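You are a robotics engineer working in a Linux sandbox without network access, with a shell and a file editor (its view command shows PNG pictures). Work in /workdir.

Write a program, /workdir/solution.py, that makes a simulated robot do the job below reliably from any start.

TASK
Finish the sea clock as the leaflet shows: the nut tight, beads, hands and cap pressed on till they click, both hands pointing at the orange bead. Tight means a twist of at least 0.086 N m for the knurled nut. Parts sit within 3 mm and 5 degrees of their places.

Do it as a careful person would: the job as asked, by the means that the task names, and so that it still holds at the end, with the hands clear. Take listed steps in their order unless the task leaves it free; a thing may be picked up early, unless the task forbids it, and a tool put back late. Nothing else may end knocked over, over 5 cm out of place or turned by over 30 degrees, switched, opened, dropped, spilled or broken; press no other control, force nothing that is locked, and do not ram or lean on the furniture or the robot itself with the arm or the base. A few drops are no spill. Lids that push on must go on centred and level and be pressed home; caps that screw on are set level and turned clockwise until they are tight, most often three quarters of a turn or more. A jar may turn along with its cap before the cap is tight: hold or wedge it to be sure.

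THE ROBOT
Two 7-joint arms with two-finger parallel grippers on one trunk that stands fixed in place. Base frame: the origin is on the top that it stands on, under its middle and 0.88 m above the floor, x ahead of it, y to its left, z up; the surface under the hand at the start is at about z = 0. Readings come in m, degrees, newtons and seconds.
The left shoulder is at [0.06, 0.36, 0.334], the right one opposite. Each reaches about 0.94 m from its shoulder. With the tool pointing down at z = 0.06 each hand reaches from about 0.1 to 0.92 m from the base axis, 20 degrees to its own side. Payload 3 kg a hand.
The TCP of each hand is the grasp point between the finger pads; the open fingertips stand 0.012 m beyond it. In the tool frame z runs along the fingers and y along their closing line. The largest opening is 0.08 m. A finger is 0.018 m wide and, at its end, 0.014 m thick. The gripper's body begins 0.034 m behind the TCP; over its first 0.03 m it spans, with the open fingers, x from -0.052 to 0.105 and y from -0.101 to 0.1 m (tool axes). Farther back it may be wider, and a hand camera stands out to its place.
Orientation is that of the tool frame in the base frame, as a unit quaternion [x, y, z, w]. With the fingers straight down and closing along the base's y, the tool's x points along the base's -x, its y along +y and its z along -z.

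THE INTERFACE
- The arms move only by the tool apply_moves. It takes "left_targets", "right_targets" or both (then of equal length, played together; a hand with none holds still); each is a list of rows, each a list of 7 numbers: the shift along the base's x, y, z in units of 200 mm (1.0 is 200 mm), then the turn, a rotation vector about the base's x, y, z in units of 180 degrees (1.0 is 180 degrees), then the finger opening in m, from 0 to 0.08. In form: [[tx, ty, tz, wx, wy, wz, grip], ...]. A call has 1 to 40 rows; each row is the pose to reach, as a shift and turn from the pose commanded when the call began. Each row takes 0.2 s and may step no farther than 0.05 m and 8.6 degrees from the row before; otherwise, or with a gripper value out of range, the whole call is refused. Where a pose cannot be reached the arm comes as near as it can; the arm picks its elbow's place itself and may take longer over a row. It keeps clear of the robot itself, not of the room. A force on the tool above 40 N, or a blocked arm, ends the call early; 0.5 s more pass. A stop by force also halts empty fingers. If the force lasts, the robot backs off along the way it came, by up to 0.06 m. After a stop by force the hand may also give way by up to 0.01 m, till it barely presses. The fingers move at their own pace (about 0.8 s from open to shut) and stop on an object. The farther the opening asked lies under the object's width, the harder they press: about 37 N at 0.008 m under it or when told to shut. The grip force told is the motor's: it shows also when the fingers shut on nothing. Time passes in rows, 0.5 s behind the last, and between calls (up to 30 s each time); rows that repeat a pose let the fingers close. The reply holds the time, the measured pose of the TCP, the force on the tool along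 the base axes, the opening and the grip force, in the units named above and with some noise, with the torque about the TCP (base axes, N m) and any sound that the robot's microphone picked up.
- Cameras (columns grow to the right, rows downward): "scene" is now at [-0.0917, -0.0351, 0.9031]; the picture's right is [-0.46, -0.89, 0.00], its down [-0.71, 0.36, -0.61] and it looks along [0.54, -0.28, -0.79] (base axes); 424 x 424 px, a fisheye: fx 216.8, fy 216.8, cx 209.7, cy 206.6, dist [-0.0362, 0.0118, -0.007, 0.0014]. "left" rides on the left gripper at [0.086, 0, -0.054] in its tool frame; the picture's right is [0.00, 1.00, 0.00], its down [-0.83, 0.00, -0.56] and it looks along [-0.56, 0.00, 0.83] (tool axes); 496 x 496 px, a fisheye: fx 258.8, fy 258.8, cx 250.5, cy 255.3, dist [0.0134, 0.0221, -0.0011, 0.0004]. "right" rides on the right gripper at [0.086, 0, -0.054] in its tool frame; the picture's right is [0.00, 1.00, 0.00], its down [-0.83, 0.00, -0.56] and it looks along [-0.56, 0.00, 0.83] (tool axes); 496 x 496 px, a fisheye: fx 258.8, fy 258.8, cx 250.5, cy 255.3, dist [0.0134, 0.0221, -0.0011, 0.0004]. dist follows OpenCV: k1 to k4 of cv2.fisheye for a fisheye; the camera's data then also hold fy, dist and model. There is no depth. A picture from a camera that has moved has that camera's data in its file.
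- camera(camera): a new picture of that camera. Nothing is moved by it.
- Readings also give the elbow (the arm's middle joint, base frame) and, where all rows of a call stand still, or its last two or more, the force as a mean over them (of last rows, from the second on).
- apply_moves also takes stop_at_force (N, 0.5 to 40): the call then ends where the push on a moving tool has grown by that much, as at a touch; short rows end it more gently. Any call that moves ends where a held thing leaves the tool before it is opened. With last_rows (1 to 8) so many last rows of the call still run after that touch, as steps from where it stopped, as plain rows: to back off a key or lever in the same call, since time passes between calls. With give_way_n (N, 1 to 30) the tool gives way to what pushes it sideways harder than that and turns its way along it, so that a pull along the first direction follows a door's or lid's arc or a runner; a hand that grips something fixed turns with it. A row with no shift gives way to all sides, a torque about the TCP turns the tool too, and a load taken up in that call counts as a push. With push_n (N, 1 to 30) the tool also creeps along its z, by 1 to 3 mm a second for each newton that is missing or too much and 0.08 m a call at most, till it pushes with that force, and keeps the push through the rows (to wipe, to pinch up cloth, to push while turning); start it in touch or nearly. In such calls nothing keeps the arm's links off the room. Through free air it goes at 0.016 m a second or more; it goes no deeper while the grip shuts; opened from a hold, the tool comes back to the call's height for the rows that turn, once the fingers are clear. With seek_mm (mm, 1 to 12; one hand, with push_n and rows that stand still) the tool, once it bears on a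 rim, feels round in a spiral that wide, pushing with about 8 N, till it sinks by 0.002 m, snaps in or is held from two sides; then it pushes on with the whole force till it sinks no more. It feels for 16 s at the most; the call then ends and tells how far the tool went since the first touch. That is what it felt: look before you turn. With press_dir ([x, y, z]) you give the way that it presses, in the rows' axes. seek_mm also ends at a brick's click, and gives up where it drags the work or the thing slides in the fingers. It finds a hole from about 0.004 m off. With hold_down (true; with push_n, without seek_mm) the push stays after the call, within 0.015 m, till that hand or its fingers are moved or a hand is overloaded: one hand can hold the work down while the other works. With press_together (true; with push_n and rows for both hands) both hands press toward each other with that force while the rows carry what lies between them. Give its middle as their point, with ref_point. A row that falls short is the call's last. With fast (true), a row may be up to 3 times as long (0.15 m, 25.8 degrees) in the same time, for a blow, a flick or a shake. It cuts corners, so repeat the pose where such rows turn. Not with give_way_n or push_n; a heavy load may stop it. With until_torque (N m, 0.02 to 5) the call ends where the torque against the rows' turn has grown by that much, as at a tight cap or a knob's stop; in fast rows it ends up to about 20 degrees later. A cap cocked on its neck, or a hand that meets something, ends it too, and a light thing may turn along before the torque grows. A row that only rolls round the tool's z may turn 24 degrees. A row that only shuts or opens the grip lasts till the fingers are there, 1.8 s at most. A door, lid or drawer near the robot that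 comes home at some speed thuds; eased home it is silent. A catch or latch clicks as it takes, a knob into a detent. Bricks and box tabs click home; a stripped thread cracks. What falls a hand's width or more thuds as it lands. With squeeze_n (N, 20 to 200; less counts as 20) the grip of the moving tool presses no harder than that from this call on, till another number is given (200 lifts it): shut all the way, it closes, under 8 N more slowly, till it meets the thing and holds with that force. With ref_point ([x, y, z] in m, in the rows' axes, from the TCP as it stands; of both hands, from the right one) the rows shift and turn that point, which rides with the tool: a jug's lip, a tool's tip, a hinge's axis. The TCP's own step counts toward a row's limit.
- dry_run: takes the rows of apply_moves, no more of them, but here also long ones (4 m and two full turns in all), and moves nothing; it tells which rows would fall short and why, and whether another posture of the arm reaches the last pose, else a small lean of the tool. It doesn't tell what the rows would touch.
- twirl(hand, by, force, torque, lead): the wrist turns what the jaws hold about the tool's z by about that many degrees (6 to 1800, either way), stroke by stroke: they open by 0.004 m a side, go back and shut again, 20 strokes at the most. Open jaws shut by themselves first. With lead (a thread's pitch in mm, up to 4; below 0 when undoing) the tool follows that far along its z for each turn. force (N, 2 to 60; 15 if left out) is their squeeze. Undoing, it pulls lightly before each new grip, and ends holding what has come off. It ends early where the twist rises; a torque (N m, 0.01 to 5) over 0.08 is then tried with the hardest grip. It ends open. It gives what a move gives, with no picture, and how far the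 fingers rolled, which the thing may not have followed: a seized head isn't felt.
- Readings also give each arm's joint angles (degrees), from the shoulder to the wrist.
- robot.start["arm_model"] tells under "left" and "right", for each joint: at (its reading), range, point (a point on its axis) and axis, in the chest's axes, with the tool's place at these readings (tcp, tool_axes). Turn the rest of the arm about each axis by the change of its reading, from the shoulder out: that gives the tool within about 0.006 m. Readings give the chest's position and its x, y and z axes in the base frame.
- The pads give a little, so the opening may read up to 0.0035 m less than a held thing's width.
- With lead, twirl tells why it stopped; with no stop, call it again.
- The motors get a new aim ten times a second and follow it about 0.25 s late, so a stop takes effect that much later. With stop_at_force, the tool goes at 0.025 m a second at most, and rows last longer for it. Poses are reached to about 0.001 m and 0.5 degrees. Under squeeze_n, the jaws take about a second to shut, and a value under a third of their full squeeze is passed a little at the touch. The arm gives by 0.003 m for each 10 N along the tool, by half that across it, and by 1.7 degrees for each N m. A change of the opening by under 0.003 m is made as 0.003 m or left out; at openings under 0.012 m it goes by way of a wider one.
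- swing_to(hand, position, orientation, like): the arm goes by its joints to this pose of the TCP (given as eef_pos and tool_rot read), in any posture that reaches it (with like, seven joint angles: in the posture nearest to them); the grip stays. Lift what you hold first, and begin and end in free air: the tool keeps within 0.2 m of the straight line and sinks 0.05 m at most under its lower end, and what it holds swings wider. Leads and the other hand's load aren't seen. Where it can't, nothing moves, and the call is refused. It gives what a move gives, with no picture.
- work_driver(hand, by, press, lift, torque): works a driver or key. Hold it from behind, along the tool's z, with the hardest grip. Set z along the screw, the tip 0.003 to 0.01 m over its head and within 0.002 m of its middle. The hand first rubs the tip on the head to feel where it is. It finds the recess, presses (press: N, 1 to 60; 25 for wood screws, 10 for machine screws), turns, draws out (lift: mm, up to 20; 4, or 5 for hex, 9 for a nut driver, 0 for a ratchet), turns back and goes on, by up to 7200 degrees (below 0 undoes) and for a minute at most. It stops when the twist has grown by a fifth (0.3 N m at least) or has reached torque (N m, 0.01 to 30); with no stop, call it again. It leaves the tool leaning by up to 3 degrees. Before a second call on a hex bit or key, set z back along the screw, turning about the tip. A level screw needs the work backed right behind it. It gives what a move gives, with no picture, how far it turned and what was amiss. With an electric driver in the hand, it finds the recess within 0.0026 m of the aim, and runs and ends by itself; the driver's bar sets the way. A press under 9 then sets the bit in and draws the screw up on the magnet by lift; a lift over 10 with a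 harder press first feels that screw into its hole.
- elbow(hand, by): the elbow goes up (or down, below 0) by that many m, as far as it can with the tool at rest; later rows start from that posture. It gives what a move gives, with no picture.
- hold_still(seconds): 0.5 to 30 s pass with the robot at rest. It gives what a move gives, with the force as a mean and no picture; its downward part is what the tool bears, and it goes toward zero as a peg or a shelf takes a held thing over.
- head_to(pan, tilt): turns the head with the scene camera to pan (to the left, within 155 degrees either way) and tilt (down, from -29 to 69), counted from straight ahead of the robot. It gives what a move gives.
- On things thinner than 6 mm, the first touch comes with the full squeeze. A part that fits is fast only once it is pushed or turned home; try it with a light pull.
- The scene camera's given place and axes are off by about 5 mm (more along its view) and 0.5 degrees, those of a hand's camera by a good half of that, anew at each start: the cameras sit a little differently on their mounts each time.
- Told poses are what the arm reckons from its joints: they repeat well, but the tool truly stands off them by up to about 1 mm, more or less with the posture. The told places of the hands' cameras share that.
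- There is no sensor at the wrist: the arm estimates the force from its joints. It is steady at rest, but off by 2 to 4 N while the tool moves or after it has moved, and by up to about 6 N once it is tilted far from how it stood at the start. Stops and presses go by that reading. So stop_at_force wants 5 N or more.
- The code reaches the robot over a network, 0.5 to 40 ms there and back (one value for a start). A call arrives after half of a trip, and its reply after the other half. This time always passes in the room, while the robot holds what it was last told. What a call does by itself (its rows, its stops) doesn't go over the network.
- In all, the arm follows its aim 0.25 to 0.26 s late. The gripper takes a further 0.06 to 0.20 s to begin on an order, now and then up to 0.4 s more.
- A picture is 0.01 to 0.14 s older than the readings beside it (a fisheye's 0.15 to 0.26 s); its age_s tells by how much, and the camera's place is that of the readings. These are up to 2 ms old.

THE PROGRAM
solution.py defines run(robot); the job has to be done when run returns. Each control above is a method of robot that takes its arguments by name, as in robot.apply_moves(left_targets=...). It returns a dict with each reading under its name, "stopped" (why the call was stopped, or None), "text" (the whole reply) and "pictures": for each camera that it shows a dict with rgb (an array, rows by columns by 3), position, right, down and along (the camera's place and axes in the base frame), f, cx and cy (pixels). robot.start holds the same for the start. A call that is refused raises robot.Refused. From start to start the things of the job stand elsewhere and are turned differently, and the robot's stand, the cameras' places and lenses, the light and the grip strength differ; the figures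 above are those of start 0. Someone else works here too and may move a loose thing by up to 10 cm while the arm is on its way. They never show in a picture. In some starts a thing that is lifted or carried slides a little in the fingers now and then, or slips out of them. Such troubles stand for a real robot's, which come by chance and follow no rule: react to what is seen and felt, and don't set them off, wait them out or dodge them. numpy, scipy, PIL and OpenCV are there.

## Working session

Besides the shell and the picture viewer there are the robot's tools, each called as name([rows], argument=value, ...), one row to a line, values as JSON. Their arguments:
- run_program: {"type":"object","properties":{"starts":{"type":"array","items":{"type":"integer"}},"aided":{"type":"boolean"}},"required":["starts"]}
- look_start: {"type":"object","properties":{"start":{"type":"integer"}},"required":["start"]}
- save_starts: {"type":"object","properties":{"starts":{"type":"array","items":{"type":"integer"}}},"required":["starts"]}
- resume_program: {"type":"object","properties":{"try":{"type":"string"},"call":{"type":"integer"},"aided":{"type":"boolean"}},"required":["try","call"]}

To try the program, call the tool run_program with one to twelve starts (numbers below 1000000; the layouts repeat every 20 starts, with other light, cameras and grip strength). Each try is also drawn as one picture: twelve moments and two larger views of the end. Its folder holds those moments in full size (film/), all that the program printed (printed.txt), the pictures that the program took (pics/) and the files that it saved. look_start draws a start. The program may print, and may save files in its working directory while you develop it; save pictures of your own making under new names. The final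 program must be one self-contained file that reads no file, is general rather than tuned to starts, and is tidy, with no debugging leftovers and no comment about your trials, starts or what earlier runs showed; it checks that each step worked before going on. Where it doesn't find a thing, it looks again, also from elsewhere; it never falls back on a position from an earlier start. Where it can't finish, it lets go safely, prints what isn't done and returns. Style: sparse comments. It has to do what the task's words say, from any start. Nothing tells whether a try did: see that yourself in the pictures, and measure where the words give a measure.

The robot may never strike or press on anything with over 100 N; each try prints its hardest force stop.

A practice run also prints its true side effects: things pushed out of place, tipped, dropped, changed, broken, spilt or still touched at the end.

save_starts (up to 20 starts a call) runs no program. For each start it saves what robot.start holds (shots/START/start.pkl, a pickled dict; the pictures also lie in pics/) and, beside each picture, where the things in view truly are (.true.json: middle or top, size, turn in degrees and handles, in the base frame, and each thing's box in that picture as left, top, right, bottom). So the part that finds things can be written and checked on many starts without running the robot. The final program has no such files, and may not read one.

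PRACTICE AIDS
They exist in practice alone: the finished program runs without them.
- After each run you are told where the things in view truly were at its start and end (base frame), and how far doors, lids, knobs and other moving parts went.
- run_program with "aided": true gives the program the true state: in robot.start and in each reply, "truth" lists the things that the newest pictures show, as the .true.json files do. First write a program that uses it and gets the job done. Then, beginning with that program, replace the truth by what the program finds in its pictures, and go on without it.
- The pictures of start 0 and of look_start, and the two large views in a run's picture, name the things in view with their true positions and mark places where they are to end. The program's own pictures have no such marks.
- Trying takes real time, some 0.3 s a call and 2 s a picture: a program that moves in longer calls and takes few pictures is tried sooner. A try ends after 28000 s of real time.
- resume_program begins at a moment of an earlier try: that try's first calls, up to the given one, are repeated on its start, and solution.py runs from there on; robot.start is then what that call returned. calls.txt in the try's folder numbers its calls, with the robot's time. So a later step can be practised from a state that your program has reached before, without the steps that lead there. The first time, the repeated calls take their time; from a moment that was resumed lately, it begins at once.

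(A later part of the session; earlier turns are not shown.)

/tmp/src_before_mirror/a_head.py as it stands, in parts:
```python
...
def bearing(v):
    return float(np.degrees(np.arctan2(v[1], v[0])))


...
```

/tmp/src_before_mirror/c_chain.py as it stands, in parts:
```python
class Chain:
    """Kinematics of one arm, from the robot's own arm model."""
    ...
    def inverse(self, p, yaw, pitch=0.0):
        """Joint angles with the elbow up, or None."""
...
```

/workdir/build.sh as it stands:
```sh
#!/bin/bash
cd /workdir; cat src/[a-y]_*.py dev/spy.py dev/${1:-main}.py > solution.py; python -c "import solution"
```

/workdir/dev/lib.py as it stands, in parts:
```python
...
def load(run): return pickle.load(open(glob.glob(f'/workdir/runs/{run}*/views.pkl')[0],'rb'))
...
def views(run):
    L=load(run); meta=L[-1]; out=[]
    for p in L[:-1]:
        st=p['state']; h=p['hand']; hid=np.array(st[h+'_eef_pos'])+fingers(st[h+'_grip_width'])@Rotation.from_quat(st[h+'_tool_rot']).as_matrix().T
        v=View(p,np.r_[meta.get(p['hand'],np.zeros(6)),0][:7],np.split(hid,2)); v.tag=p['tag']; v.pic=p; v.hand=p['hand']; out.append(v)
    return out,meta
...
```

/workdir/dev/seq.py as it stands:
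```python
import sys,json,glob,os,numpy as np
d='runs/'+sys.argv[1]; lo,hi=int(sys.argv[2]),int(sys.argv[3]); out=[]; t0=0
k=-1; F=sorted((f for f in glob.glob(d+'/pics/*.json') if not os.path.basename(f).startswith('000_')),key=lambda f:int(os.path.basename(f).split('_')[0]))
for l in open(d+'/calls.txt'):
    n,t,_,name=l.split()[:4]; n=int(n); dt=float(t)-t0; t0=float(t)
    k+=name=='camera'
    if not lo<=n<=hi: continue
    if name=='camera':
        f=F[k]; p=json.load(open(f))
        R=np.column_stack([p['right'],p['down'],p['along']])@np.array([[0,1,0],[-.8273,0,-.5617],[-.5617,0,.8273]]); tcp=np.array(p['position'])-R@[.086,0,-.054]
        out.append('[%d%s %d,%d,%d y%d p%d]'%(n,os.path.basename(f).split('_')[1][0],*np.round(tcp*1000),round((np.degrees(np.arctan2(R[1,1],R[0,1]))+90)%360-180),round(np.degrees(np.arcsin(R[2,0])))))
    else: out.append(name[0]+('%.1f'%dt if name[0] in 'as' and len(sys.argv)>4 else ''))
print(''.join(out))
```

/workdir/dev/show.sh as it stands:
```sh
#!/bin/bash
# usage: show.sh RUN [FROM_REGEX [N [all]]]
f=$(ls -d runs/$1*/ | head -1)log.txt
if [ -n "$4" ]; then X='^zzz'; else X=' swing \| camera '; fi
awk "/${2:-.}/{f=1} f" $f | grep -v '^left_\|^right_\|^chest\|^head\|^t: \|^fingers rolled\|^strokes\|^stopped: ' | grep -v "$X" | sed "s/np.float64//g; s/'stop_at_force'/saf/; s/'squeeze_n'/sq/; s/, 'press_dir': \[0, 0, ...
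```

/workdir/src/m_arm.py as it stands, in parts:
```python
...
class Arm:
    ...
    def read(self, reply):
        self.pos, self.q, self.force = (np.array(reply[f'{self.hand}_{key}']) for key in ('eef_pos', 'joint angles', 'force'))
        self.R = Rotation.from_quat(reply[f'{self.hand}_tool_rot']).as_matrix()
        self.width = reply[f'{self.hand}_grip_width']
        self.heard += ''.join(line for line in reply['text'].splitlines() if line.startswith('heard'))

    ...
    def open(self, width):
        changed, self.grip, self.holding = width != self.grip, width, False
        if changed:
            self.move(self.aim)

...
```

```bash
cd /workdir; grep -l "stops so far" runs/*/printed.txt; d=$(grep -l "at washer t 7.3" runs/*/printed.txt | head -1); echo $d; cat $(dirname $d)/calls.txt | head -8; cat solution.py; ls runs/047_start119/film
```

```text
runs/005_start0/printed.txt
runs/008_start0/printed.txt
runs/012_start0/printed.txt
runs/013_start0/printed.txt
runs/014_start0/printed.txt
runs/019_start5/printed.txt
runs/020_start5/printed.txt
runs/008_start0/printed.txt
1 3.1 s apply_moves
2 4.6 s apply_moves
3 6.3 s apply_moves
4 6.3 s camera
5 7.3 s apply_moves
6 7.3 s camera
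7 10.3 s apply_moves
8 10.3 s camera
def run(robot):
    print('\n'.join(l for l in robot.start['text'].split('\n') if not l.startswith(('right', 'chest', 'head'))))
00_0s.png
01_22s.png
02_41s.png
03_71s.png
04_96s.png
05_123s.png
06_206s.png
07_384s.png
08_476s.png
09_589s.png
10_695s.png
11_849s.png
```

resume_program(try="008_start0", call=7)

```text
start 0: the program ran to its end; ended at 10 s after 0 calls; force stops 1, the hardest at 40 N; side effects: ck board is still touched; ck washer is still touched; picture: runs/052_start0/film.png
truly, at the start (base frame, m): clock face middle [0.269, 0.004, 0.041], turned 94.0 degrees; washer middle [0.353, 0.125, 0.019], turned -90.0 degrees; knurled nut middle [0.297, 0.125, 0.014], turned -90.0 degrees; short hand middle [0.219, -0.153, 0.014], turned 10.0 degrees; long hand middle [0.278, -0.203, 0.014], turned -169.0 degrees; spindle cap middle [0.245, -0.267, 0.015], turned -25.0 degrees; orange hour bead middle [0.351, 0.289, 0.009], turned 3.0 degrees; white hour bead middle [0.361, 0.162, 0.015], turned 25.0 degrees; white hour bead middle [0.2, 0.234, 0.015], turned 41.0 degrees; white hour bead middle [0.213, 0.196, 0.015], turned 82.0 degrees; resin stirrer head middle [0.396, 0.45, 0.299], slid to 0.0 (shut 0.0, open 0.11); resin stirrer paddle middle [0.348, 0.45, 0.184], turned to 0.0 degrees (shut 0.0, open 360.0); sea clock leaflet middle [0.515, -0.078, 0.133], turned -91.0 degrees; paint shaker rubber cup middle [0.453, 0.23, 0.082], slid to -0.0 (shut 0.0, open 0.004); ink bottle middle [0.567, -0.252, 0.578], turned -100.0 degrees; ink bottle middle [0.569, -0.303, 0.578], turned -58.0 degrees
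truly, at the end (base frame, m): clock face middle [0.269, 0.004, 0.041], turned 94.0 degrees; washer middle [0.353, 0.125, 0.019], turned -90.0 degrees; knurled nut middle [0.297, 0.125, 0.014], turned -90.0 degrees; short hand middle [0.219, -0.153, 0.014], turned 10.0 degrees; long hand middle [0.278, -0.203, 0.014], turned -169.0 degrees; spindle cap middle [0.245, -0.267, 0.015], turned -25.0 degrees; orange hour bead middle [0.351, 0.289, 0.009], turned 3.0 degrees; white hour bead middle [0.362, 0.164, 0.015], turned 10.0 degrees; white hour bead middle [0.2, 0.234, 0.015], turned 41.0 degrees; white hour bead middle [0.213, 0.196, 0.015], turned 82.0 degrees; paint shaker middle [0.453, 0.23, 0.035], turned -90.0 degrees; paint shaker rubber cup middle [0.453, 0.23, 0.082], slid to -0.0 (shut 0.0, open 0.004); clock making board middle [0.285, -0.01, 0.011], turned -90.0 degrees; sea clock leaflet middle [0.515, -0.078, 0.133], turned -91.0 degrees; ultraviolet lamp start button middle [0.368, -0.485, 0.1], slid to -0.0 (shut 0.0, open 0.003); resin stirrer power switch middle [0.399, 0.398, 0.035], turned to -0.0 degrees (shut 0.0, open 40.0)
truly, parts that move: resin stirrer head slides from 0 (shut) to 110 (open) mm: 0 at the start, 0 to 0 on the way, 0 at the end; resin stirrer paddle turns from 0 (shut) to 360 (open) degrees: 0 at the start, 0 to 0 on the way, 0 at the end; paint shaker rubber cup slides from 0 (shut) to 4 (open) mm: -0 at the start, -0 to -0 on the way, -0 at the end; ultraviolet lamp start button slides from 0 (shut) to 3 (open) mm: -0 at the start, -0 to -0 on the way, -0 at the end; resin stirrer power switch turns from 0 (shut) to 40 (open) degrees: -0 at the start, -0 to -0 on the way, -0 at the end
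t: 10.3
left_eef_pos: [0.3529, 0.1248, 0.0328]
left_tool_rot: [0.258, 0.966, 0.001, -0.001]
left_force: [2.2, -1.2, 2.7]
left_mean force: [1.68, -1.09, 2.51]
left_ft_torque: [0.04, 0.2, -0.07]
left_grip_width: 0.0058
left_gripper_force: 18.7
left_joint angles: [18.0, 17.6, 13.4, 156.4, -31.3, 7.8, 31.9]
left_elbow: [0.217, 0.289, 0.6109]
left joints allow a turn about the tool's z of: [270.0, -160.0]
stops so far: 1, the hardest at 40 N
```

```bash
cd /workdir && python dev/seq.py 047_start108 60 450 t; echo; sed -n 352,372p runs/047_start119/calls.txt | tr '\n' ';'
```

```text
d[61r 282,-20,115 y0 p0]a0.8a1.1a4.2a1.1a1.5a1.9[68r 282,-19,118 y0 p0]a1.2s1.7[71r 380,126,115 y0 p0]a3.0s1.7da1.1[76r 298,123,60 y-35 p0]a0.7a1.8a0.9a2.5s1.7d[83r 282,-19,115 y0 p0]a0.8a0.9a3.9a0.9a1.8[89r 282,-19,115 y0 p0]a1.0a0.7a1.0a1.7a1.1tttta1.3a1.9a1.2s2.0d[104r 282,-19,116 y0 p0]a0.8a1.3a2.5a0.7a0.8a0.7a0.7a1.1a2.0[114r 282,-21,115 y0 p0]a1.4s3.7s3.6[118r 330,161,115 y-105 p0]a2.1s3.6da1.2[123r 353,243,60 y130 p0]a0.7a1.8a0.9a2.5s2.4d[130r 219,-2,115 y135 p0]a0.8a1.6a1.6a1.1a3.5a0.7a0.9a2.0[139r 220,-3,117 y135 p0]a1.4s2.4[142r 284,270,115 y135 p0]s3.0[144r 224,192,115 y-135 p0]s1.7[146r 240,137,115 y-180 p0]s1.4[148r 334,216,115 y-180 p0]a2.1s3.2s3.2da1.1[154r 345,209,60 y-30 p0]a0.9a1.5s2.0[158r 356,-64,115 y-30 p0]a1.3s2.3[161r 345,-271,135 y0 p10]s1.0[163r 285,-220,135 y0 p20]s1.3[165r 335,-167,135 y0 p0]s1.3[167r 285,-116,135 y0 p20]s1.2[169r 335,-63,134 y0 p0]s1.3[171r 285,-12,135 y0 p20]s1.3[173r 335,40,135 y0 p0]s1.4[175r 285,92,135 y0 p20]s1.3[177r 335,145,135 y0 p0]s1.2[179r 285,197,135 y0 p20]s1.3[181r 335,249,135 y0 p0]s8.0[183r 333,191,115 y0 p0]s1.1[185r 259,202,115 y0 p0]s1.9[187r 347,117,115 y0 p0]s3.6s2.8s2.8[191r 312,143,115 y-90 p0]a2.3s1.7da1.1[196r 247,190,60 y-125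 p0]a0.8a1.7a0.9a2.5s2.9s2.7d[204r 301,42,115 y45 p0]a0.8a1.5a1.5a0.7a0.9a0.7a0.8a0.7a0.7a0.7a1.5a1.9[217r 302,42,115 y45 p0]a1.4s1.8[220r 272,251,116 y45 p0]s1.6[222r 220,212,115 y15 p0]s1.0[224r 321,142,115 y15 p0]s2.2[226r 330,178,115 y-45 p0]a2.5s1.2da1.1[231r 211,190,61 y-30 p0]a0.8a1.7a0.9a2.5s2.5d[238r 345,-40,115 y15 p0]a0.8a1.5a1.5a0.8a0.7a0.7a0.7a0.8a1.4a1.9[249r 345,-40,115 y15 p0]s1.9s1.6s1.6s1.8s1.7s1.6[256l 282,-22,115 y0 p0]s2.0[258l 297,-36,130 y-45 p30]s1.7[260l 332,13,115 y-55 p0]s1.1[262l 228,-48,115 y-65 p0]s1.6[264l 273,-39,130 y-120 p30]s2.4[266l 283,-22,115 y-160 p0]s2.6[268l 283,-22,115 y120 p0]s2.1[270l 211,-195,115 y90 p0]s1.3[272l 272,-238,115 y90 p0]s2.8s2.8s2.8[276l 317,-208,115 y0 p0]s1.4[278l 215,-276,115 y0 p20]s3.1s2.3s1.7[282l 358,219,115 y-135 p0]s2.6[284l 351,291,115 y-120 p20]s1.6s1.0[287l 370,170,115 y-120 p20]s2.7[289l 374,210,115 y-150 p0]s6.3s3.1[292l 212,-194,115 y90 p0]s1.3[294l 273,-237,114 y90 p0]s2.8s2.8s2.8[298l 317,-207,115 y0 p0]s1.5[300l 215,-275,115 y0 p20]s2.2s1.8[303l 256,-342,115 y0 p20]s2.7[305l 283,-411,115 y15 p20]s2.5[307l 243,-312,115 y15 p20]s2.8s1.5s1.8s1.6a1.3s1.8s1.4s1.6s1.6[317r 399,246,115 y-30 p0]s1.4[319r 332,280,115 y-30 p0]s1.6[321r 401,214,115 y0 p0]s3.7s3.5s1.1[325r 354,231,115 y-120 p0]s7.9s3.5s1.7s1.6s1.9s1.6s1.5s1.5[334l 298,-280,115 y0 p0]s1.2s2.9s2.8s2.8[339l 274,-237,115 y90 p0]s2.9s2.8s2.7[343l 318,-207,115 y0 p0]s1.3[345l 216,-275,115 y0 p20]s2.0s1.5[348l 99,-135,115 y-15 p20]s1.5s1.2s0.9[352l 122,-172,115 y15 p20]s1.1s1.9[355l 150,-163,115 y-60 p0]s1.4[357l 108,-108,114 y-30 p20]s2.3s1.3s1.5s1.5s1.8s1.6s1.6s1.5[366r 326,275,115 y-30 p0]s1.8[368r 243,289,115 y-30 p20]s1.4[370r 345,243,116 y0 p0]s2.9s2.8s2.8[374r 319,265,115 y-90 p0]a6.1s1.5s2.5s2.4da1.3[381r 250,314,51 y115 p-15]a0.8a1.7a0.9a2.6s2.4s2.3da1.3a2.3a0.9a2.4a1.1s1.6[395r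 263,56,115 y-105 p0]s1.1[397r 214,78,115 y-90 p0]s2.5[399r 202,41,115 y-165 p0]s1.4[401r 273,141,115 y-165 p0]a5.2s1.9da1.1[406r 285,139,62 y-120 p-23]a0.8a1.7a0.9a2.3s2.7s2.6da1.3a2.1a1.0a2.5a1.3s2.1[420r 285,225,115 y90 p0]s1.6[422r 258,239,115 y60 p0]s1.3[424r 329,139,115 y60 p0]s1.7[426r 334,248,115 y105 p0]a2.2s1.5da1.1[431r 286,139,61 y105 p0]a0.8a1.7a1.1a2.5s2.3s2.3d[439r 264,-84,115 y-135 p0]a0.8a1.5a1.7a1.1a0.8a0.7a0.9a1.9[448r 263,-85,116 y-135 p0]s2.3s3.0

352 675.9 s swing_to;353 676.0 s dry_run;354 676.7 s apply_moves;355 678.0 s apply_moves;356 680.3 s apply_moves;357 681.0 s apply_moves;358 681.8 s apply_moves;359 682.5 s apply_moves;360 683.2 s apply_moves;361 684.0 s apply_moves;362 684.7 s apply_moves;363 685.5 s apply_moves;364 686.2 s apply_moves;365 686.9 s apply_moves;366 687.7 s apply_moves;367 688.6 s apply_moves;368 689.3 s apply_moves;369 691.9 s apply_moves;370 693.8 s apply_moves;371 694.1 s camera;372 695.5 s apply_moves;
```

```bash
cd /workdir && dev/show.sh 048_start119 "=== white bead at 9" 75 | cut -c1-170
```

```text
========= white bead at 9 o'clock
#215 r t484/613 [167.8,-63.9,115.4] y-134.8 p-0.1 F [0.0,2.0,0.0] Tz -0.17 w 80.0  
INSPECT white bead [203. 286.  15.] 0.85 -> white bead 0.81 [203.3,285.7,15.2] T0
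PICK right white bead 0.81 [203.3,285.7,15.2] T0 [203.3 285.7  25.9] (-70.0,30) END [118.3  15.4  52.2] (-45,30)
#227 r t504/630 [328.7,262.5,114.5] y-44.9 p-0.0 F [-0.1,1.5,-0.5] Tz 0.04 w 23.0  
#233 r t516/640 [202.5,285.5,61.8] y-70.1 p30.1 F [2.6,2.8,0.8] Tz 0.05 w 23.0  
NEAR 0.98 [-0.5  0.5  0. ] [0.5 1.  0. ]
#235 r t518/641 [203.8,286.0,43.3] y-70.0 p30.2 F [-0.9,1.6,1.0] Tz -0.24 w 23.0  
#236 r t519/643 [204.0,285.8,25.8] y-70.1 p30.0 F [-0.1,1.1,0.1] Tz 0.01 w 23.0 {saf: 7} 
#237 r t520/644 [204.0,285.8,25.9] y-70.1 p30.0 F [0.1,1.1,0.1] Tz 0.01 w 13.9 {sq: 60} 
#238 r t522/647 [203.7,285.8,114.6] y-70.1 p30.0 F [1.2,2.1,-0.1] Tz 0.0 w 13.9  
TRACK few dots 3
TRACK [183.16   0.39  35.3 ] 76.98 [0.3 0.1 0.3 0.1 0.2]
#248 r t539/669 [118.9,14.7,114.8] y-44.8 p30.0 F [0.0,2.6,0.9] Tz -0.06 w 13.9  
#249 r t541/671 [118.8,15.5,62.0] y-44.8 p30.0 F [1.4,0.9,1.5] Tz 0.09 w 13.9  
#250 r t542/673 [118.6,15.3,54.0] y-44.8 p30.0 F [-0.1,0.9,-0.2] Tz 0.02 w 13.9 {saf: 6} 
#251 r t543/675 [118.5,15.4,53.0] y-44.9 p29.9 F [-0.1,1.1,0.0] Tz 0.01 w 13.9  
#252 r t544/677 [118.6,15.5,52.6] y-44.8 p30.0 F [1.0,2.3,0.1] Tz 0.11 w 13.9  
#253 r t544/679 [118.1,15.4,52.0] y-44.9 p30.1 F [-0.4,2.1,3.9] Tz 0.17 w 13.9  
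#254 r t545/680 [118.2,15.4,52.1] y-44.9 p30.1 F [-0.2,2.2,4.0] Tz 0.17 w 13.9  
#255 r t546/682 [117.6,15.4,50.9] y-44.8 p30.1 F [-2.7,2.4,7.0] Tz 0.1 w 13.9  
#256 r t547/684 [116.8,15.4,49.6] y-44.8 p30.1 F [-4.5,1.9,8.2] Tz 0.07 w 13.9  
#257 r t548/686 [118.8,15.5,52.4] y-44.9 p30.1 F [-1.4,-0.2,6.7] Tz -0.09 w 13.9  
#258 r t549/688 [118.9,15.4,52.6] y-44.9 p30.0 F [-0.2,2.3,0.6] Tz -0.06 w 22.9  
#259 r t551/689 [119.0,15.4,114.9] y-44.9 p30.0 F [0.5,2.7,-1.1] Tz -0.01 w 22.9  
TRACK few dots 3
#261 r t553/691 [118.9,15.4,114.6] y-44.9 p30.0 F [0.4,2.7,-1.2] Tz -0.01 w 79.9  
TRACK [183.24   0.56  35.3 ] 76.87 [0.1 0.1 0.1 0.2 0.3 0.2 0. ]
SEAT white bead at 9 o'clock 0.52 -0.6
#264 r t557/695 [226.8,-43.4,114.9] y14.9 p0.0 F [-0.4,1.3,0.5] Tz 0.06 w 0.0  
TRACK few dots 3
TRACK [183.52   0.36  35.3 ] 76.92 [0.2 0.2 0.2 0.2 0.3 0.4]
#272 r t567/704 [119.3,15.3,114.7] y-44.9 p29.8 F [-0.7,1.4,-0.2] Tz -0.17 w 0.0  
#273 r t568/705 [119.1,15.3,72.4] y-44.8 p29.9 F [1.5,1.5,-0.5] Tz 0.12 w 0.0  
#274 r t570/707 [119.4,15.4,63.4] y-44.9 p29.9 F [0.8,2.4,2.2] Tz 0.04 w 0.0 {saf: 6} ['stopped in row 7 (right hand): the force on the tool changed by as much as was ask
#275 r t571/708 [119.4,15.4,63.2] y-44.8 p29.9 F [0.8,2.5,4.3] Tz 0.06 w 0.0  
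#276 r t572/710 [119.1,15.4,62.8] y-44.8 p29.9 F [-1.2,1.5,5.0] Tz -0.06 w 0.0  
#277 r t573/711 [118.4,15.0,61.9] y-44.8 p29.9 F [-1.0,0.3,5.8] Tz -0.11 w 0.0  
#278 r t573/713 [118.4,15.1,61.4] y-44.8 p29.9 F [-1.0,0.9,5.9] Tz -0.07 w 0.0  
#279 r t574/715 [118.1,15.4,60.5] y-44.7 p30.1 F [-3.2,0.0,9.1] Tz -0.01 w 0.0  
#280 r t575/717 [117.5,15.6,60.0] y-44.7 p30.1 F [-2.2,0.6,9.3] Tz 0.04 w 0.0  
#281 r t576/718 [117.4,15.6,59.4] y-44.7 p30.2 F [-3.5,1.1,11.1] Tz 0.05 w 0.0  
#282 r t576/720 [116.9,15.4,58.2] y-44.8 p30.2 F [-5.7,-0.2,10.7] Tz 0.02 w 0.0  
#283 r t577/722 [117.8,15.0,56.4] y-44.8 p30.0 F [-1.7,1.4,6.7] Tz 0.03 w 0.0  
#284 r t578/724 [119.0,15.3,55.6] y-44.8 p29.8 F [-0.8,1.2,8.1] Tz 0.0 w 0.0  
#285 r t579/725 [119.0,15.2,55.5] y-44.8 p29.8 F [-1.2,1.3,11.1] Tz 0.02 w 0.0  
#286 r t579/727 [118.9,15.2,55.4] y-44.8 p29.9 F [-2.1,0.8,14.4] Tz 0.01 w 0.0  
#287 r t580/728 [118.9,15.1,55.3] y-44.8 p29.9 F [-2.3,0.3,18.1] Tz 0.03 w 0.0  
#288 r t581/730 [118.9,15.1,55.2] y-44.8 p29.9 F [-2.6,-0.4,21.5] Tz 0.05 w 0.0  
#289 r t582/732 [118.9,15.0,55.1] y-44.7 p30.0 F [-3.3,-0.9,24.7] Tz 0.04 w 0.0  
#290 r t582/733 [118.9,15.0,55.1] y-44.7 p30.0 F [-3.8,-1.2,28.4] Tz 0.01 w 0.0  
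#291 r t583/735 [118.9,15.0,55.1] y-44.7 p30.0 F [-4.4,-1.7,31.5] Tz 0.0 w 0.0  
#292 r t584/737 [119.8,15.3,58.2] y-44.8 p29.8 F [1.3,1.9,4.2] Tz -0.06 w 0.0  
FELT -7.5
#293 r t586/741 [119.0,15.0,65.1] y-44.8 p29.8 F [1.5,1.2,-0.7] Tz -0.02 w 0.0  
#294 r t588/742 [118.8,15.1,114.8] y-44.9 p30.0 F [1.1,0.2,-0.7] Tz -0.14 w 0.0  
TRACK few dots 3
#296 r t590/745 [118.8,15.2,114.6] y-44.9 p30.0 F [0.9,0.4,-0.9] Tz -0.15 w 79.6  
TRACK [183.54   0.92  35.3 ] 76.7 [0.1 0.3 0.4 0.5 0.2 0.1 0. ]
SEAT white bead at 9 o'clock 0.53 0.3
========= short hand
CALIB [182.52   0.85  35.3 ] 76.68 [-2.    0.32  2.09] [-0.06  0.05 -0.35] 0.11 7 48 0.23
WOOD [0.18 0.36 4.72]
INSPECT short hand [ 236. -120.   13.] 0.81 -> short hand 0.79 [234.3,-119.6,13.5] T0 pt -0.5
PICK left short hand 0.79 [234.3,-119.6,13.5] T0 pt -0.5 [ 234.3 -119.6   24.5] (-158.0,0) END [182.5   0.9  62.8] ((-80.8195562703633),0)
#322 l t622/776 [213.9,-37.1,114.6] y-254.9 p0.2 F [-2.4,-1.2,0.8] Tz 0.08 w 22.9  
#325 l t626/779 [234.6,-119.5,60.2] y-157.7 p0.0 F [-0.4,0.8,-0.4] Tz 0.04 w 22.9  
NEAR 0.57 [0.3 0.7 0. ] [0.5 1.  0. ]
#327 l t627/781 [234.7,-120.7,41.3] y-157.7 p0.0 F [-1.1,0.2,1.9] Tz -0.02 w 22.9  
#328 l t629/782 [234.6,-120.6,24.4] y-157.7 p0.0 F [-0.8,-0.7,1.0] Tz 0.06 w 22.9 {saf: 7} 
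#329 l t630/783 [234.5,-120.4,24.1] y-157.7 p0.0 F [-1.7,0.4,0.8] Tz 0.06 w 13.9 {sq: 60} 
#330 l t632/789 [234.3,-119.7,114.9] y-157.7 p0.0 F [-0.9,0.0,-0.1] Tz -0.16 w 13.9  
TRACK [182.73   0.93  35.3 ] 76.65 [0.1 0.2 0.2 0.6 0.2 0.3 0.2]
TRACK [182.55   0.83  35.3 ] 76.66 [0.1 0.2 0.3 0.3 0.3 0.3 0.2]
POINT 1.00 0.0
```

```bash
cd /workdir && wc -l runs/051_start119/calls.txt; head -3 runs/051_start119/calls.txt; python - <<'E'
def rd(p):
    return [(l.split()[0], float(l.split()[1]), l.split()[3]) for l in open(p)]
a=rd('runs/047_start119/calls.txt'); b=rd('runs/051_start119/calls.txt')
last=0
for x,y in zip(a,b):
    d=x[1]-y[1]
    if abs(d-last)>0.15: print(x,y,round(d,1)); last=d
E
grep "^t:" runs/049_start119/printed.txt; grep "^370 " runs/047_start119/calls.txt
```

```text
500 runs/051_start119/calls.txt
1 1.4 s apply_moves
2 3.1 s apply_moves
3 4.4 s apply_moves
('465', 811.2, 'apply_moves') ('465', 810.6, 'apply_moves') 0.6
('495', 842.1, 'apply_moves') ('495', 841.1, 'apply_moves') 1.0
370 693.8 s apply_moves
```

```bash
cd /workdir && paste <(sed -n '459,470p;484,500p' runs/047_start119/calls.txt) <(sed -n '459,470p;484,500p' runs/051_start119/calls.txt); for n in 461 466 468; do ls runs/047_start119/pics | grep -c . >/dev/null; done; ls runs/047_start119/pics | tail -24 | tr '\n' ' '
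```

```text
459 794.2 s swing_to	459 794.2 s swing_to
460 796.7 s swing_to	460 796.7 s swing_to
461 797.0 s camera	461 797.0 s camera
462 797.3 s dry_run	462 797.3 s dry_run
463 804.2 s apply_moves	463 804.2 s apply_moves
464 804.3 s dry_run	464 804.3 s dry_run
465 811.2 s apply_moves	465 810.6 s apply_moves
466 811.6 s camera	466 810.9 s camera
467 813.1 s swing_to	467 812.5 s swing_to
468 813.4 s camera	468 812.8 s camera
469 817.3 s swing_to	469 816.7 s swing_to
470 818.3 s swing_to	470 817.6 s swing_to
484 832.5 s camera	484 831.9 s camera
485 833.3 s apply_moves	485 832.6 s apply_moves
486 834.2 s apply_moves	486 833.6 s apply_moves
487 835.5 s apply_moves	487 834.9 s apply_moves
488 836.3 s apply_moves	488 835.6 s apply_moves
489 837.0 s apply_moves	489 836.5 s apply_moves
490 837.8 s apply_moves	490 837.3 s apply_moves
491 838.5 s apply_moves	491 838.0 s apply_moves
492 839.2 s apply_moves	492 838.7 s apply_moves
493 840.0 s apply_moves	493 839.5 s apply_moves
494 840.7 s apply_moves	494 840.2 s apply_moves
495 842.1 s apply_moves	495 841.1 s apply_moves
496 843.5 s apply_moves	496 842.5 s apply_moves
497 843.8 s camera	497 842.8 s camera
498 845.6 s swing_to	498 844.6 s swing_to
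499 847.3 s swing_to	499 846.3 s swing_to
500 848.8 s swing_to	500 847.8 s swing_to
475_left.json 475_left.png 484_left.json 484_left.png 485_left.json 485_left.png 489_left.json 489_left.png 498_left.json 498_left.png 502_left.json 502_left.png 509_left.json 509_left.png 512_left.json 512_left.png 515_left.json 515_left.png 520_left.json 520_left.png 528_left.json 528_left.png 541_left.json 541_left.png 
```

```bash
cd /workdir && tail -2 runs/049_start119/calls.txt; tail -2 runs/050_start119/calls.txt; tail -2 runs/052_start0/calls.txt; for r in runs/047_*; do echo $r $(python dev/seq.py $(basename $r) 1 3000 t | grep -o 'da[3-9]\.[0-9]' | tr '\n' ' '); done; grep -A6 "REFUSED" runs/048_start119/log.txt runs/048_start108/log.txt | cut -c1-200 | head -40
```

```text
369 691.1 s apply_moves
370 693.1 s apply_moves
464 803.7 s dry_run
465 810.6 s apply_moves
6 7.3 s camera
7 10.3 s apply_moves
runs/047_start101
runs/047_start103 da6.9
runs/047_start104 da6.8 da6.9 da7.4
runs/047_start106 da6.8 da7.3
runs/047_start108 da6.9
runs/047_start110 da7.0 da6.9
runs/047_start112 da7.5
runs/047_start115 da7.4 da7.3 da7.3 da7.4 da7.4
runs/047_start117 da7.0
runs/047_start119 da7.0 da7.0 da6.9 da6.9
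runs/048_start119/log.txt:   #381 swing_to l REFUSED it found no way there; nothing moved [ 0.225 -0.276  0.165]
runs/048_start119/log.txt-   #383 apply l t696/866 [224.9, -276.0, 164.9] yaw -149.9 pitch 0.2 F [-0.1, -0.6, -0.5] Tz 0.04 w 80.0  
runs/048_start119/log.txt:   #384 swing_to l REFUSED it found no way there; nothing moved [ 0.225 -0.276  0.115]
runs/048_start119/log.txt-   #386 apply l t704/871 [224.6, -276.0, 114.6] yaw -149.7 pitch 0.0 F [-0.1, 0.4, -0.1] Tz 0.06 w 80.0  
runs/048_start119/log.txt-   #387 camera l 85 
runs/048_start119/log.txt-   #388 swing l t705/873 [165.7, -168.5, 115.4] yaw -150.2 pitch -0.2 F [-1.5, -0.5, -0.8] Tz 0.08 w 80.0  
runs/048_start119/log.txt-   #389 camera l 86 
runs/048_start119/log.txt-   #390 swing l t710/877 [275.2, -196.3, 159.6] yaw -14.9 pitch 0.1 F [-1.2, -0.7, -0.6] Tz 0.11 w 80.0  
runs/048_start119/log.txt-   #391 swing l t710/878 [241.6, -239.8, 115.1] yaw -14.9 pitch 0.1 F [-0.4, 0.1, 0.1] Tz 0.08 w 80.0  
--
runs/048_start108/log.txt:   #475 swing_to l REFUSED it found no way there; nothing moved [ 0.212 -0.279  0.115]
runs/048_start108/log.txt-   #477 apply l t855/1029 [211.8, -278.4, 114.7] yaw -169.9 pitch -14.7 F [3.5, 0.6, 0.5] Tz 0.19 w 21.0  
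runs/048_start108/log.txt-   #479 apply l t856/1030 [211.9, -278.7, 60.5] yaw -169.9 pitch -14.7 F [1.0, -0.1, -0.9] Tz 0.18 w 21.0  
runs/048_start108/log.txt-   #480 camera l 113 
runs/048_start108/log.txt-NEAR 0.72 [-0.2  0.4 -0. ] [0.3 1.  0. ]
runs/048_start108/log.txt-   #481 apply l t857/1032 [212.1, -279.2, 41.7] yaw -169.9 pitch -14.7 F [1.3, -1.2, -0.7] Tz 0.1 w 21.0  
runs/048_start108/log.txt-   #482 apply l t859/1033 [212.4, -279.5, 24.6] yaw -169.9 pitch -14.7 F [1.4, 0.8, 1.3] Tz 0.2 w 21.0 {'stop_at_force': 7} 
```

```bash
cd /workdir && python - <<'E'
def rd(p):
    return [(l.split()[0], float(l.split()[1]), l.split()[3]) for l in open(p)]
a=rd('runs/047_start119/calls.txt'); b=rd('runs/049_start119/calls.txt')
last=0
for x,y in zip(a,b):
    d=x[1]-y[1]
    if abs(d-last)>0.15: print(x,y,round(d,1)); last=d
E
```

```text
('233', 534.8, 'apply_moves') ('233', 535.0, 'apply_moves') -0.2
('238', 540.9, 'swing_to') ('238', 540.4, 'swing_to') 0.5
('240', 544.0, 'swing_to') ('240', 542.8, 'swing_to') 1.2
('249', 553.2, 'apply_moves') ('249', 552.2, 'apply_moves') 1.0
('278', 592.9, 'camera') ('278', 592.1, 'camera') 0.8
('285', 602.1, 'camera') ('285', 601.5, 'camera') 0.6
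('298', 613.1, 'swing_to') ('298', 612.3, 'swing_to') 0.8
('301', 615.1, 'camera') ('301', 614.5, 'camera') 0.6
('333', 654.3, 'apply_moves') ('333', 653.5, 'apply_moves') 0.8
('343', 663.5, 'apply_moves') ('343', 662.9, 'apply_moves') 0.6
('369', 691.9, 'apply_moves') ('369', 691.1, 'apply_moves') 0.8
```

```bash
cd /workdir && paste <(sed -n '100,128p' runs/047_start119/calls.txt) <(sed -n '100,128p' runs/049_start119/calls.txt) | grep -A1 -B1 twirl; paste <(sed -n '228,242p' runs/047_start119/calls.txt) <(sed -n '228,242p' runs/049_start119/calls.txt); grep -B1 twirl runs/047_start108/calls.txt; grep -h -A8 " twirl " runs/048_start119/log.txt | cut -c1-330 | grep twirl
```

```text
105 139.7 s apply_moves	105 139.7 s apply_moves
106 205.9 s twirl	106 205.9 s twirl
107 275.1 s twirl	107 275.1 s twirl
108 334.2 s twirl	108 334.2 s twirl
109 340.9 s twirl	109 340.9 s twirl
110 341.8 s apply_moves	110 341.8 s apply_moves
--
120 351.8 s apply_moves	120 351.8 s apply_moves
121 363.5 s twirl	121 363.5 s twirl
122 375.5 s twirl	122 375.5 s twirl
123 376.8 s apply_moves	123 376.8 s apply_moves
228 526.7 s dry_run	228 526.6 s dry_run
229 528.0 s apply_moves	229 528.0 s apply_moves
230 530.4 s apply_moves	230 530.3 s apply_moves
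231 531.3 s apply_moves	231 531.2 s apply_moves
232 533.6 s apply_moves	232 533.6 s apply_moves
233 534.8 s apply_moves	233 535.0 s apply_moves
234 536.3 s swing_to	234 536.4 s swing_to
235 536.6 s camera	235 536.8 s camera
236 538.6 s swing_to	236 538.8 s swing_to
237 539.0 s camera	237 539.1 s camera
238 540.9 s swing_to	238 540.4 s swing_to
239 541.2 s camera	239 540.8 s camera
240 544.0 s swing_to	240 542.8 s swing_to
241 544.4 s camera	241 543.1 s camera
242 546.8 s apply_moves	242 545.5 s apply_moves
94 122.3 s apply_moves
95 185.1 s twirl
96 247.2 s twirl
97 320.0 s twirl
98 331.8 s twirl
   #104 twirl r t194/225 [181.9, 2.2, 57.8] yaw -75.6 pitch 0.5 F [0.1, 2.0, 0.1] Tz -0.03 w 35.9 {'by': 900, 'torque': 0.06, 'force': 15, 'lead': 1.0} ['fingers rolled: 780.0', 'strokes: 5']
   #105 twirl r t254/309 [182.1, 0.7, 56.0] yaw -75.5 pitch 0.7 F [0.1, 1.2, 0.7] Tz 0.08 w 34.9 {'by': 900, 'torque': 0.06, 'force': 15, 'lead': 1.0} ['fingers rolled: 720.0', 'strokes: 5']
   #106 twirl r t330/418 [182.5, 0.4, 53.8] yaw 38.3 pitch -0.7 F [0.7, 1.0, -0.5] Tz -0.01 w 34.9 {'by': 900, 'torque': 0.06, 'force': 15, 'lead': 1.0} ['fingers rolled: 647.0', 'strokes: 8', 'stopped: the twist at the wrist rose to the torque asked for']
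   #107 twirl r t342/439 [182.8, 0.6, 53.7] yaw 21.6 pitch -0.4 F [-1.0, 0.2, 0.2] Tz 0.01 w 35.9 {'by': 24, 'torque': 0.14, 'force': 15, 'lead': 1.0} ['fingers rolled: 9.0', 'strokes: 2', 'stopped: the twist at the wrist rose to the torque asked for']
```

View /workdir/runs/047_start119/film.png

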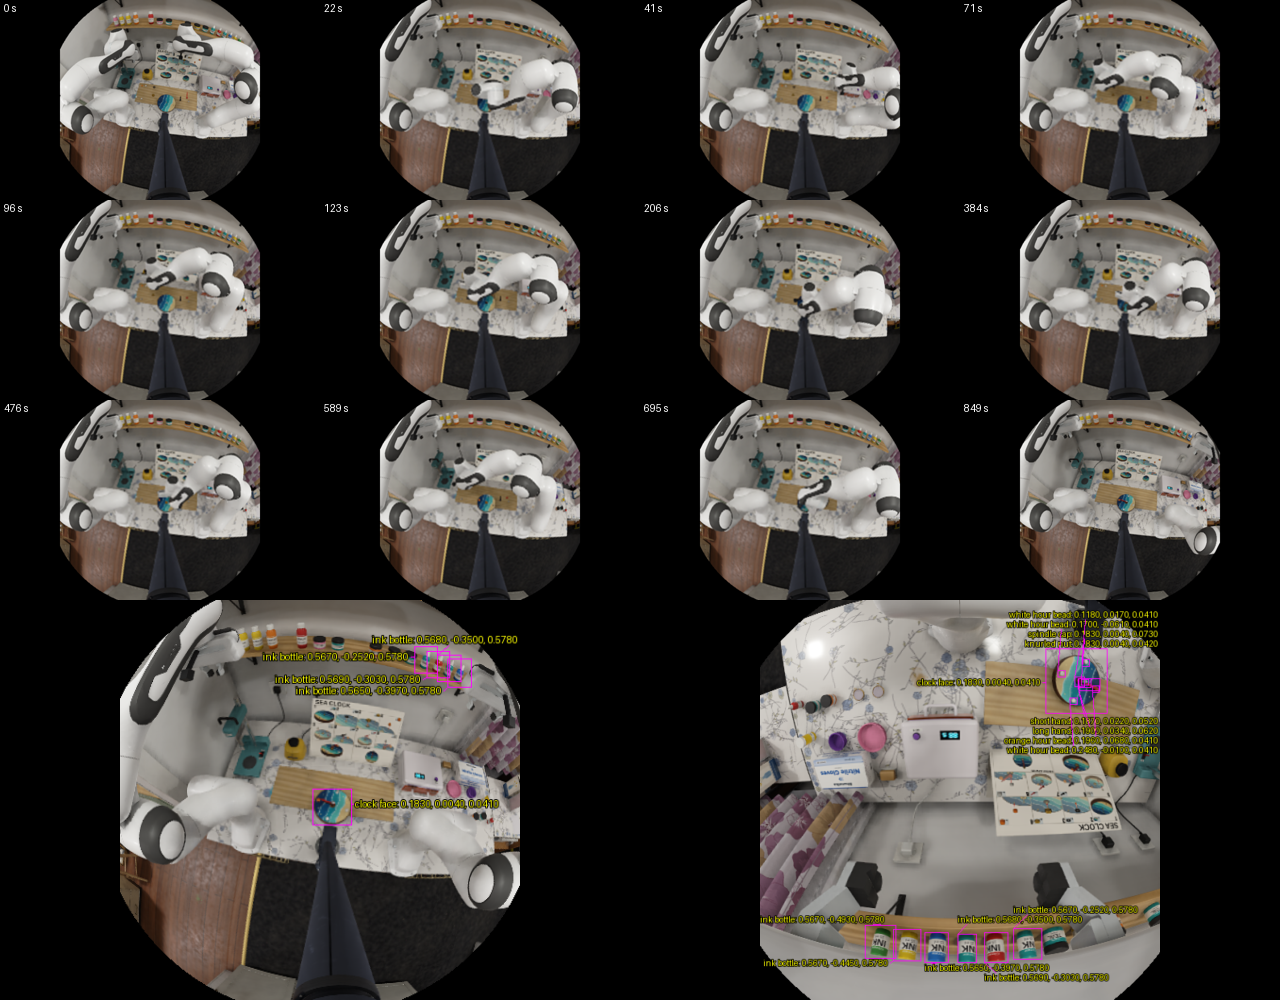

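```bash
cd /workdir && ./build.sh && cat dev/lib.py | head -40; cat > dev/qdev.py <<'E'
import sys,pickle,numpy as np
sys.path.insert(0,'.')
import solution as S
from scipy.spatial.transform import Rotation
d=sys.argv[1]; L=pickle.load(open(d+'/views.pkl','rb'))
st=pickle.load(open('shots/0/start.pkl','rb'))
ch={h:S.Chain(st,h) for h in('left','right')}
out=[]
for v in L:
    if 'state' not in v: continue
    h=v['hand']; s=v['state']; p=np.array(s[h+'_eef_pos']); R=Rotation.from_quat(s[h+'_tool_rot']).as_matrix(); q=np.array(s[h+'_joint angles'])
    if p[2]<0.11: continue
    yaw=S.bearing(R[:,1])-90; pitch=np.degrees(np.arcsin(R[2,0])); q0=ch[h].inverse(p,yaw,pitch)
    if q0 is None: continue
    e=np.abs(q-q0); out.append(e.max())
    if e.max()>20: print(d,v['n'],h[0],np.round(p*1000),round(yaw),round(pitch),np.round(q),np.round(q0))
print(d,len(out),np.round(np.percentile(out,[50,90,99,100]),1))
E
for d in runs/046_* runs/048_*; do python dev/qdev.py $d; done 2>&1 | cut -c1-200 | tail -60
```

```text
import glob, pickle, sys, os, time
for f in sorted(glob.glob('/workdir/src/[a-y]_*.py')): exec(compile(open(f).read(), f, 'exec'))
def log(*a): pass
np.set_printoptions(suppress=True, precision=4, linewidth=200)
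def save(n, im): cv2.imwrite(n, cv2.cvtColor(np.clip(im,0,255).astype(np.uint8), cv2.COLOR_RGB2BGR) if im.ndim == 3 else np.clip(im,0,255).astype(np.uint8))
def tile(ims, cols):
    h=max(i.shape[0] for i in ims); w=max(i.shape[1] for i in ims)
    rows=(len(ims)+cols-1)//cols
    M=np.zeros((rows*h,cols*w,3),np.uint8)
    for k,i in enumerate(ims):
        if i.ndim==2: i=np.dstack([i]*3)
        M[(k//cols)*h:(k//cols)*h+i.shape[0],(k%cols)*w:(k%cols)*w+i.shape[1]]=np.clip(i,0,255)
    return M
def label(im, t, col=(255,255,0)):
    im=np.ascontiguousarray(np.clip(im,0,255).astype(np.uint8))
    if im.ndim==2: im=np.dstack([im]*3)
    cv2.putText(im,str(t),(2,12),cv2.FONT_HERSHEY_SIMPLEX,0.4,col,1); return im
def load(run): return pickle.load(open(glob.glob(f'/workdir/runs/{run}*/views.pkl')[0],'rb'))
def truth(v):
    t=v['truth']; return t['things'] if isinstance(t,dict) else t
def views(run):
    L=load(run); meta=L[-1]; out=[]
    for p in L[:-1]:
        st=p['state']; h=p['hand']; hid=np.array(st[h+'_eef_pos'])+fingers(st[h+'_grip_width'])@Rotation.from_quat(st[h+'_tool_rot']).as_matrix().T
        v=View(p,np.r_[meta.get(p['hand'],np.zeros(6)),0][:7],np.split(hid,2)); v.tag=p['tag']; v.pic=p; v.hand=p['hand']; out.append(v)
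    return out,meta
def start_truth(s):
    import json
    seen={}
    for cam in ('scene','left','right'):
        for t in json.load(open(f'/workdir/shots/{s%20}/pics/000_{cam}.true.json'))['things']:
            if any(k in t['name'] for k in ('washer','nut',' hand','cap','bead')) and 'centre' in t: seen[(t['name'],tuple(t['centre']))]=t
    return list(seen.values())
def crop(v,p,n=70,zoom=3.5):
    c=v.project(np.array(p,float))
    if not (0<c[0]<496 and 0<c[1]<496): return None
    return cv2.resize(cv2.getRectSubPix(v.rgb,(n,n),tuple(map(float,c)))[::-1,::-1],None,fx=zoom,fy=zoom,interpolation=cv2.INTER_CUBIC)
def draw_fit(v, shape, centre, axis, half=0.017, zoom=2, alike=False):
    p=Patch(v,shape,np.array(axis)[None],centre,half); z=p.outlines[0]/Patch.STEP+len(p.rgb)//2*(1+1j)
    im=np.ascontiguousarray(np.clip(cv2.resize(np.dstack([p.alike*255]*3) if alike else p.rgb*1.25,None,fx=zoom,fy=zoom),0,255).astype(np.uint8))
runs/046_start60 89 [ 1.6  5.9 11.3 16.8]
runs/046_start62 90 [ 1.8  5.5 10.1 10.4]
runs/046_start65 95 [ 1.4  5.1  9.9 12.6]
runs/046_start67 94 [ 1.8  5.8 11.3 11.7]
runs/046_start69 94 [ 1.5  4.4  9.4 10.6]
runs/046_start71 121 [ 1.6  8.9 12.1 13.8]
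runs/046_start73 97 [ 1.5  5.   9.  12.9]
runs/046_start78 99 [ 1.7  6.2 11.  12.2]
runs/048_start108 106 [ 1.3  4.6  8.9 11.4]
runs/048_start110 265 r [197. 288. 115.] -180 -15 [  51.   41.   28.   98.   -5.   49. -103.] [  74.   37.    1.   97.   18.   51. -117.]
runs/048_start110 304 r [191. 288. 115.] -180 -15 [  48.   42.   32.   98.   -8.   49. -101.] [  75.   37.    1.   97.   18.   51. -116.]
runs/048_start110 317 r [190. 287. 115.] -180 -15 [  48.   42.   32.   98.   -9.   49. -100.] [  75.   37.    1.   98.   18.   51. -116.]
runs/048_start110 340 r [191. 287. 115.] -180 -15 [  48.   42.   32.   98.   -8.   49. -101.] [  74.   37.    1.   98.   18.   51. -117.]
runs/048_start110 126 [ 1.7 10.8 30.3 31. ]
runs/048_start119 243 r [118.  16. 115.] -45 30 [ 50.  -1.  30. 159.  84.  24.  47.] [ 80.  -1.   0. 159.  83.  24.  47.]
runs/048_start119 387 l [ 225. -276.  115.] -150 0 [ 54.  37.  23. 102. -20.  45. -62.] [ 75.  35.   0. 103.   0.  43. -74.]
runs/048_start119 80 [ 2.7  9.5 24.7 29.8]
```

```bash
cd /workdir && python dev/seq.py 047_start108 448 482 t; echo; for r in runs/047_* runs/046_*; do echo $r $(python dev/seq.py $(basename $r) 1 3000 t | grep -o '\(a0\.[78]\)\{2,\}a\(0\.9\|1\.[0-2]\)a0\.[78]\|a1\.[5-7]a0\.[78]a0\.9a0\.[78]' | tr '\n' ' '); done
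```

```text
[448r 263,-85,116 y-135 p0]s2.3s3.0s3.0s1.6s1.5s1.8[455l 267,-154,115 y0 p0]s1.5[457l 298,-171,114 y30 p0]s2.3[459l 301,-135,115 y-30 p0]s1.8[461l 186,-174,115 y-30 p0]a2.7s2.4s2.3da1.2[467l 183,-153,60 y-171 p0]a0.8a1.7a1.1a2.5s1.5a1.2a0.7s1.1[476l 207,-66,115 y-150 p0]a1.4s2.5s2.4[480l 336,-271,135 y0 p0]s1.2[482l 286,-219,135 y0 p20]

runs/047_start101
runs/047_start103
runs/047_start104
runs/047_start106
runs/047_start108 a1.5a0.7a0.9a0.7
runs/047_start110
runs/047_start112
runs/047_start115
runs/047_start117
runs/047_start119 a0.7a0.8a0.7a0.7a0.8a0.7a0.8a0.7a0.7a0.8a0.9a0.7
runs/046_start60
runs/046_start62
runs/046_start65
runs/046_start67
runs/046_start69
runs/046_start71
runs/046_start73
runs/046_start78
```

```bash
cd /workdir && cat src/g_scene.py | sed -n 1,75p; cat > dev/reachmap.py <<'E'
exec(open('dev/lib.py').read())
st=pickle.load(open('shots/0/start.pkl','rb'))
ch={h:Chain(st,h) for h in('left','right')}
print(ch['right'].low,ch['right'].high)
for x in np.arange(0.10,0.24,0.015):
    row=''
    for y in np.arange(-0.09,0.091,0.015):
        ok=[any(all(ch[h].inverse(np.array([x,y,z]),yaw,0) is not None for z in (0.05,0.115)) for yaw in (-90,0,90)) for h in ('right','left')]
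        row+=' '+('R' if ok[0] else '.')+('L' if ok[1] else '.')
    print('%.3f'%x,row)
import json
for s in range(20):
    T={}
    for cam in ('scene','left','right'):
        for t in json.load(open(f'shots/{s}/pics/000_{cam}.true.json'))['things']:
            if t['name'] in('clock face','clock making board'): T[t['name']]=t
    c=T.get('clock face'); b=T.get('clock making board')
    print(s, c and (c['centre'],c.get('yaw',c.get('turn'))), b and b['centre'])
E
python dev/reachmap.py
```

```text
class Seat(namedtuple('Seat', 'kind hour rise')):
    """Where a part belongs: on the pin at an hour or else on the spindle, that far over the face."""

    def foot(self, clock):
        return clock.centre if self.hour is None else clock.at(self.hour, PIN_RADIUS)

    def centre(self, clock):
        return self.foot(clock) + (self.rise + self.kind.height / 2) * UP

    @property
    def top(self):
        return SPINDLE_TOP if self.hour is None else PIN_TOP

    def __str__(self):
        return self.kind.name + ('' if self.hour is None else f" at {self.hour} o'clock")


SEATS = (Seat(WASHER, None, 0.0), Seat(NUT, None, 0.003), Seat(ORANGE, 12, 0.0), Seat(WHITE, 3, 0.0),
         Seat(WHITE, 6, 0.0), Seat(WHITE, 9, 0.0), Seat(SHORT, None, 0.012), Seat(LONG, None, 0.0222),
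         Seat(CAP, None, 0.032))
PEG_Z, PIN_TOP, SPINDLE_TOP = 0.017, 0.007, 0.038
FAINT, CLEAR = 0.3, 0.48


def peaks(image, floor):
    """The cells of the local maxima, the highest first."""
    cells = np.argwhere((image == ndimage.maximum_filter(image, 15)) & (image > floor))
    return sorted(map(tuple, cells), key=lambda cell: -image[cell])


class Scene:
    """What is known of the board, the clock and the parts."""

    def __init__(self, board, clock):
        self.board, self.clock, self.to_do = board, clock, list(SEATS)
        self.parts, self.mirages, self.peg = [], [], None

    def ground(self, points):
        on_face = np.linalg.norm((points - self.clock.centre)[..., :2], axis=-1) < FACE_RADIUS
        return np.where(on_face, FACE_Z, BOARD_Z * (self.board.inset(points) > 0))

    def grounds(self, kind, p):
        """The heights on which a part near p may lie."""
        near = self.ground(p + np.array([0.005 * heading(a) for a in range(0, 360, 45)]))
        if kind is WASHER and (self.peg is None or flat_distance(p, self.peg) < 0.006):
            near = np.r_[near, PEG_Z]
        return np.unique(near)

    def wood(self, views):
        """The tones in which the views show the board round the clock."""
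        points = self.board.centre + grid(BOARD_Z * UP, 0.09, 0.28, 0.01).reshape(-1, 3) @ self.board.axes.T
        points = points[np.abs(np.linalg.norm(points - self.clock.centre, axis=1) - 0.17) < 0.05]
        seen = np.vstack([tones(view.sample(points))[view.shows(points)] for view in views])
        return np.median(seen, axis=0) if len(seen) > 50 else WOOD

    def fixtures(self):
        clock, face = self.clock, self.clock.centre[2]
        posts = [[*base[:2], radius, top] for base in BASES for radius, top in ((0.102, 0.175), (0.092, 0.42))]
        posts += [[0, 0, 0.05, 1], [0, 0, 0.075, 0.03]]
        posts += [[*clock.centre[:2], FACE_RADIUS + 0.002, face], [*clock.at(12, 0.089)[:2], 0.009, 0.022]]
        posts += [[*clock.centre[:2], 0.012, face + 0.012], [*clock.centre[:2], 0.008, face + 0.045]]
        for seat in SEATS:
            if seat.hour:
                radius, top = (0.003, PIN_TOP) if seat in self.to_do else (0.008, 0.013)
                posts += [[*seat.foot(clock)[:2], radius, face + top]]
            elif seat.kind.blade and seat not in self.to_do:
                posts += Part(seat.kind, 1, seat.centre(clock), UP, heading(clock.noon)).posts()[1:]
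        return posts

    def room(self, but=None):
        """All that is in a hand's way, but for the small things at one place."""
        posts = self.fixtures() + [post for part in self.parts if part.score > CLEAR for post in part.posts()]
        posts += [] if self.peg is None else [[*self.peg[:2], 0.006, PEG_Z + 0.006]]
[-164.  -99. -164.    6. -164.  -33. -209.] [164.  99. 164. 174. 164. 179. 119.]
0.100  .L .L .L RL RL RL RL RL RL RL R. R. R.
0.115  .L .L .L RL RL RL RL RL RL RL R. R. R.
0.130  .L .L .L RL RL RL RL RL RL RL R. R. R.
0.145  .L .L RL RL RL RL RL RL RL RL RL R. R.
0.160  .L .L RL RL RL RL RL RL RL RL RL R. R.
0.175  .L .L RL RL RL RL RL RL RL RL RL R. R.
0.190  .L RL RL RL RL RL RL RL RL RL RL RL R.
0.205  .L RL RL RL RL RL RL RL RL RL RL RL R.
0.220  RL RL RL RL RL RL RL RL RL RL RL RL RL
0.235  RL RL RL RL RL RL RL RL RL RL RL RL RL
0 ([0.269, 0.004, 0.041], 94.0) None
1 ([0.271, -0.011, 0.041], 28.0) None
2 ([0.246, 0.01, 0.041], 5.0) None
3 ([0.289, 0.04, 0.041], -90.0) None
4 ([0.23, -0.007, 0.041], -21.0) None
5 ([0.237, 0.002, 0.041], -97.0) None
6 ([0.217, -0.003, 0.041], -72.0) None
7 ([0.248, -0.003, 0.041], -92.0) None
8 ([0.282, -0.018, 0.041], 76.0) None
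9 ([0.271, -0.042, 0.041], -179.0) None
10 ([0.257, 0.307, 0.041], 93.0) None
11 ([0.249, 0.002, 0.041], -83.0) None
12 ([0.289, 0.04, 0.041], -90.0) None
13 ([0.289, -0.01, 0.041], -90.0) None
14 ([0.245, -0.002, 0.041], -176.0) None
15 ([0.289, -0.01, 0.041], -90.0) None
16 ([0.289, -0.01, 0.041], -90.0) None
17 ([0.282, 0.053, 0.041], -89.0) None
18 ([0.289, -0.01, 0.041], -90.0) None
19 ([0.181, 0.001, 0.041], -12.0) None
```

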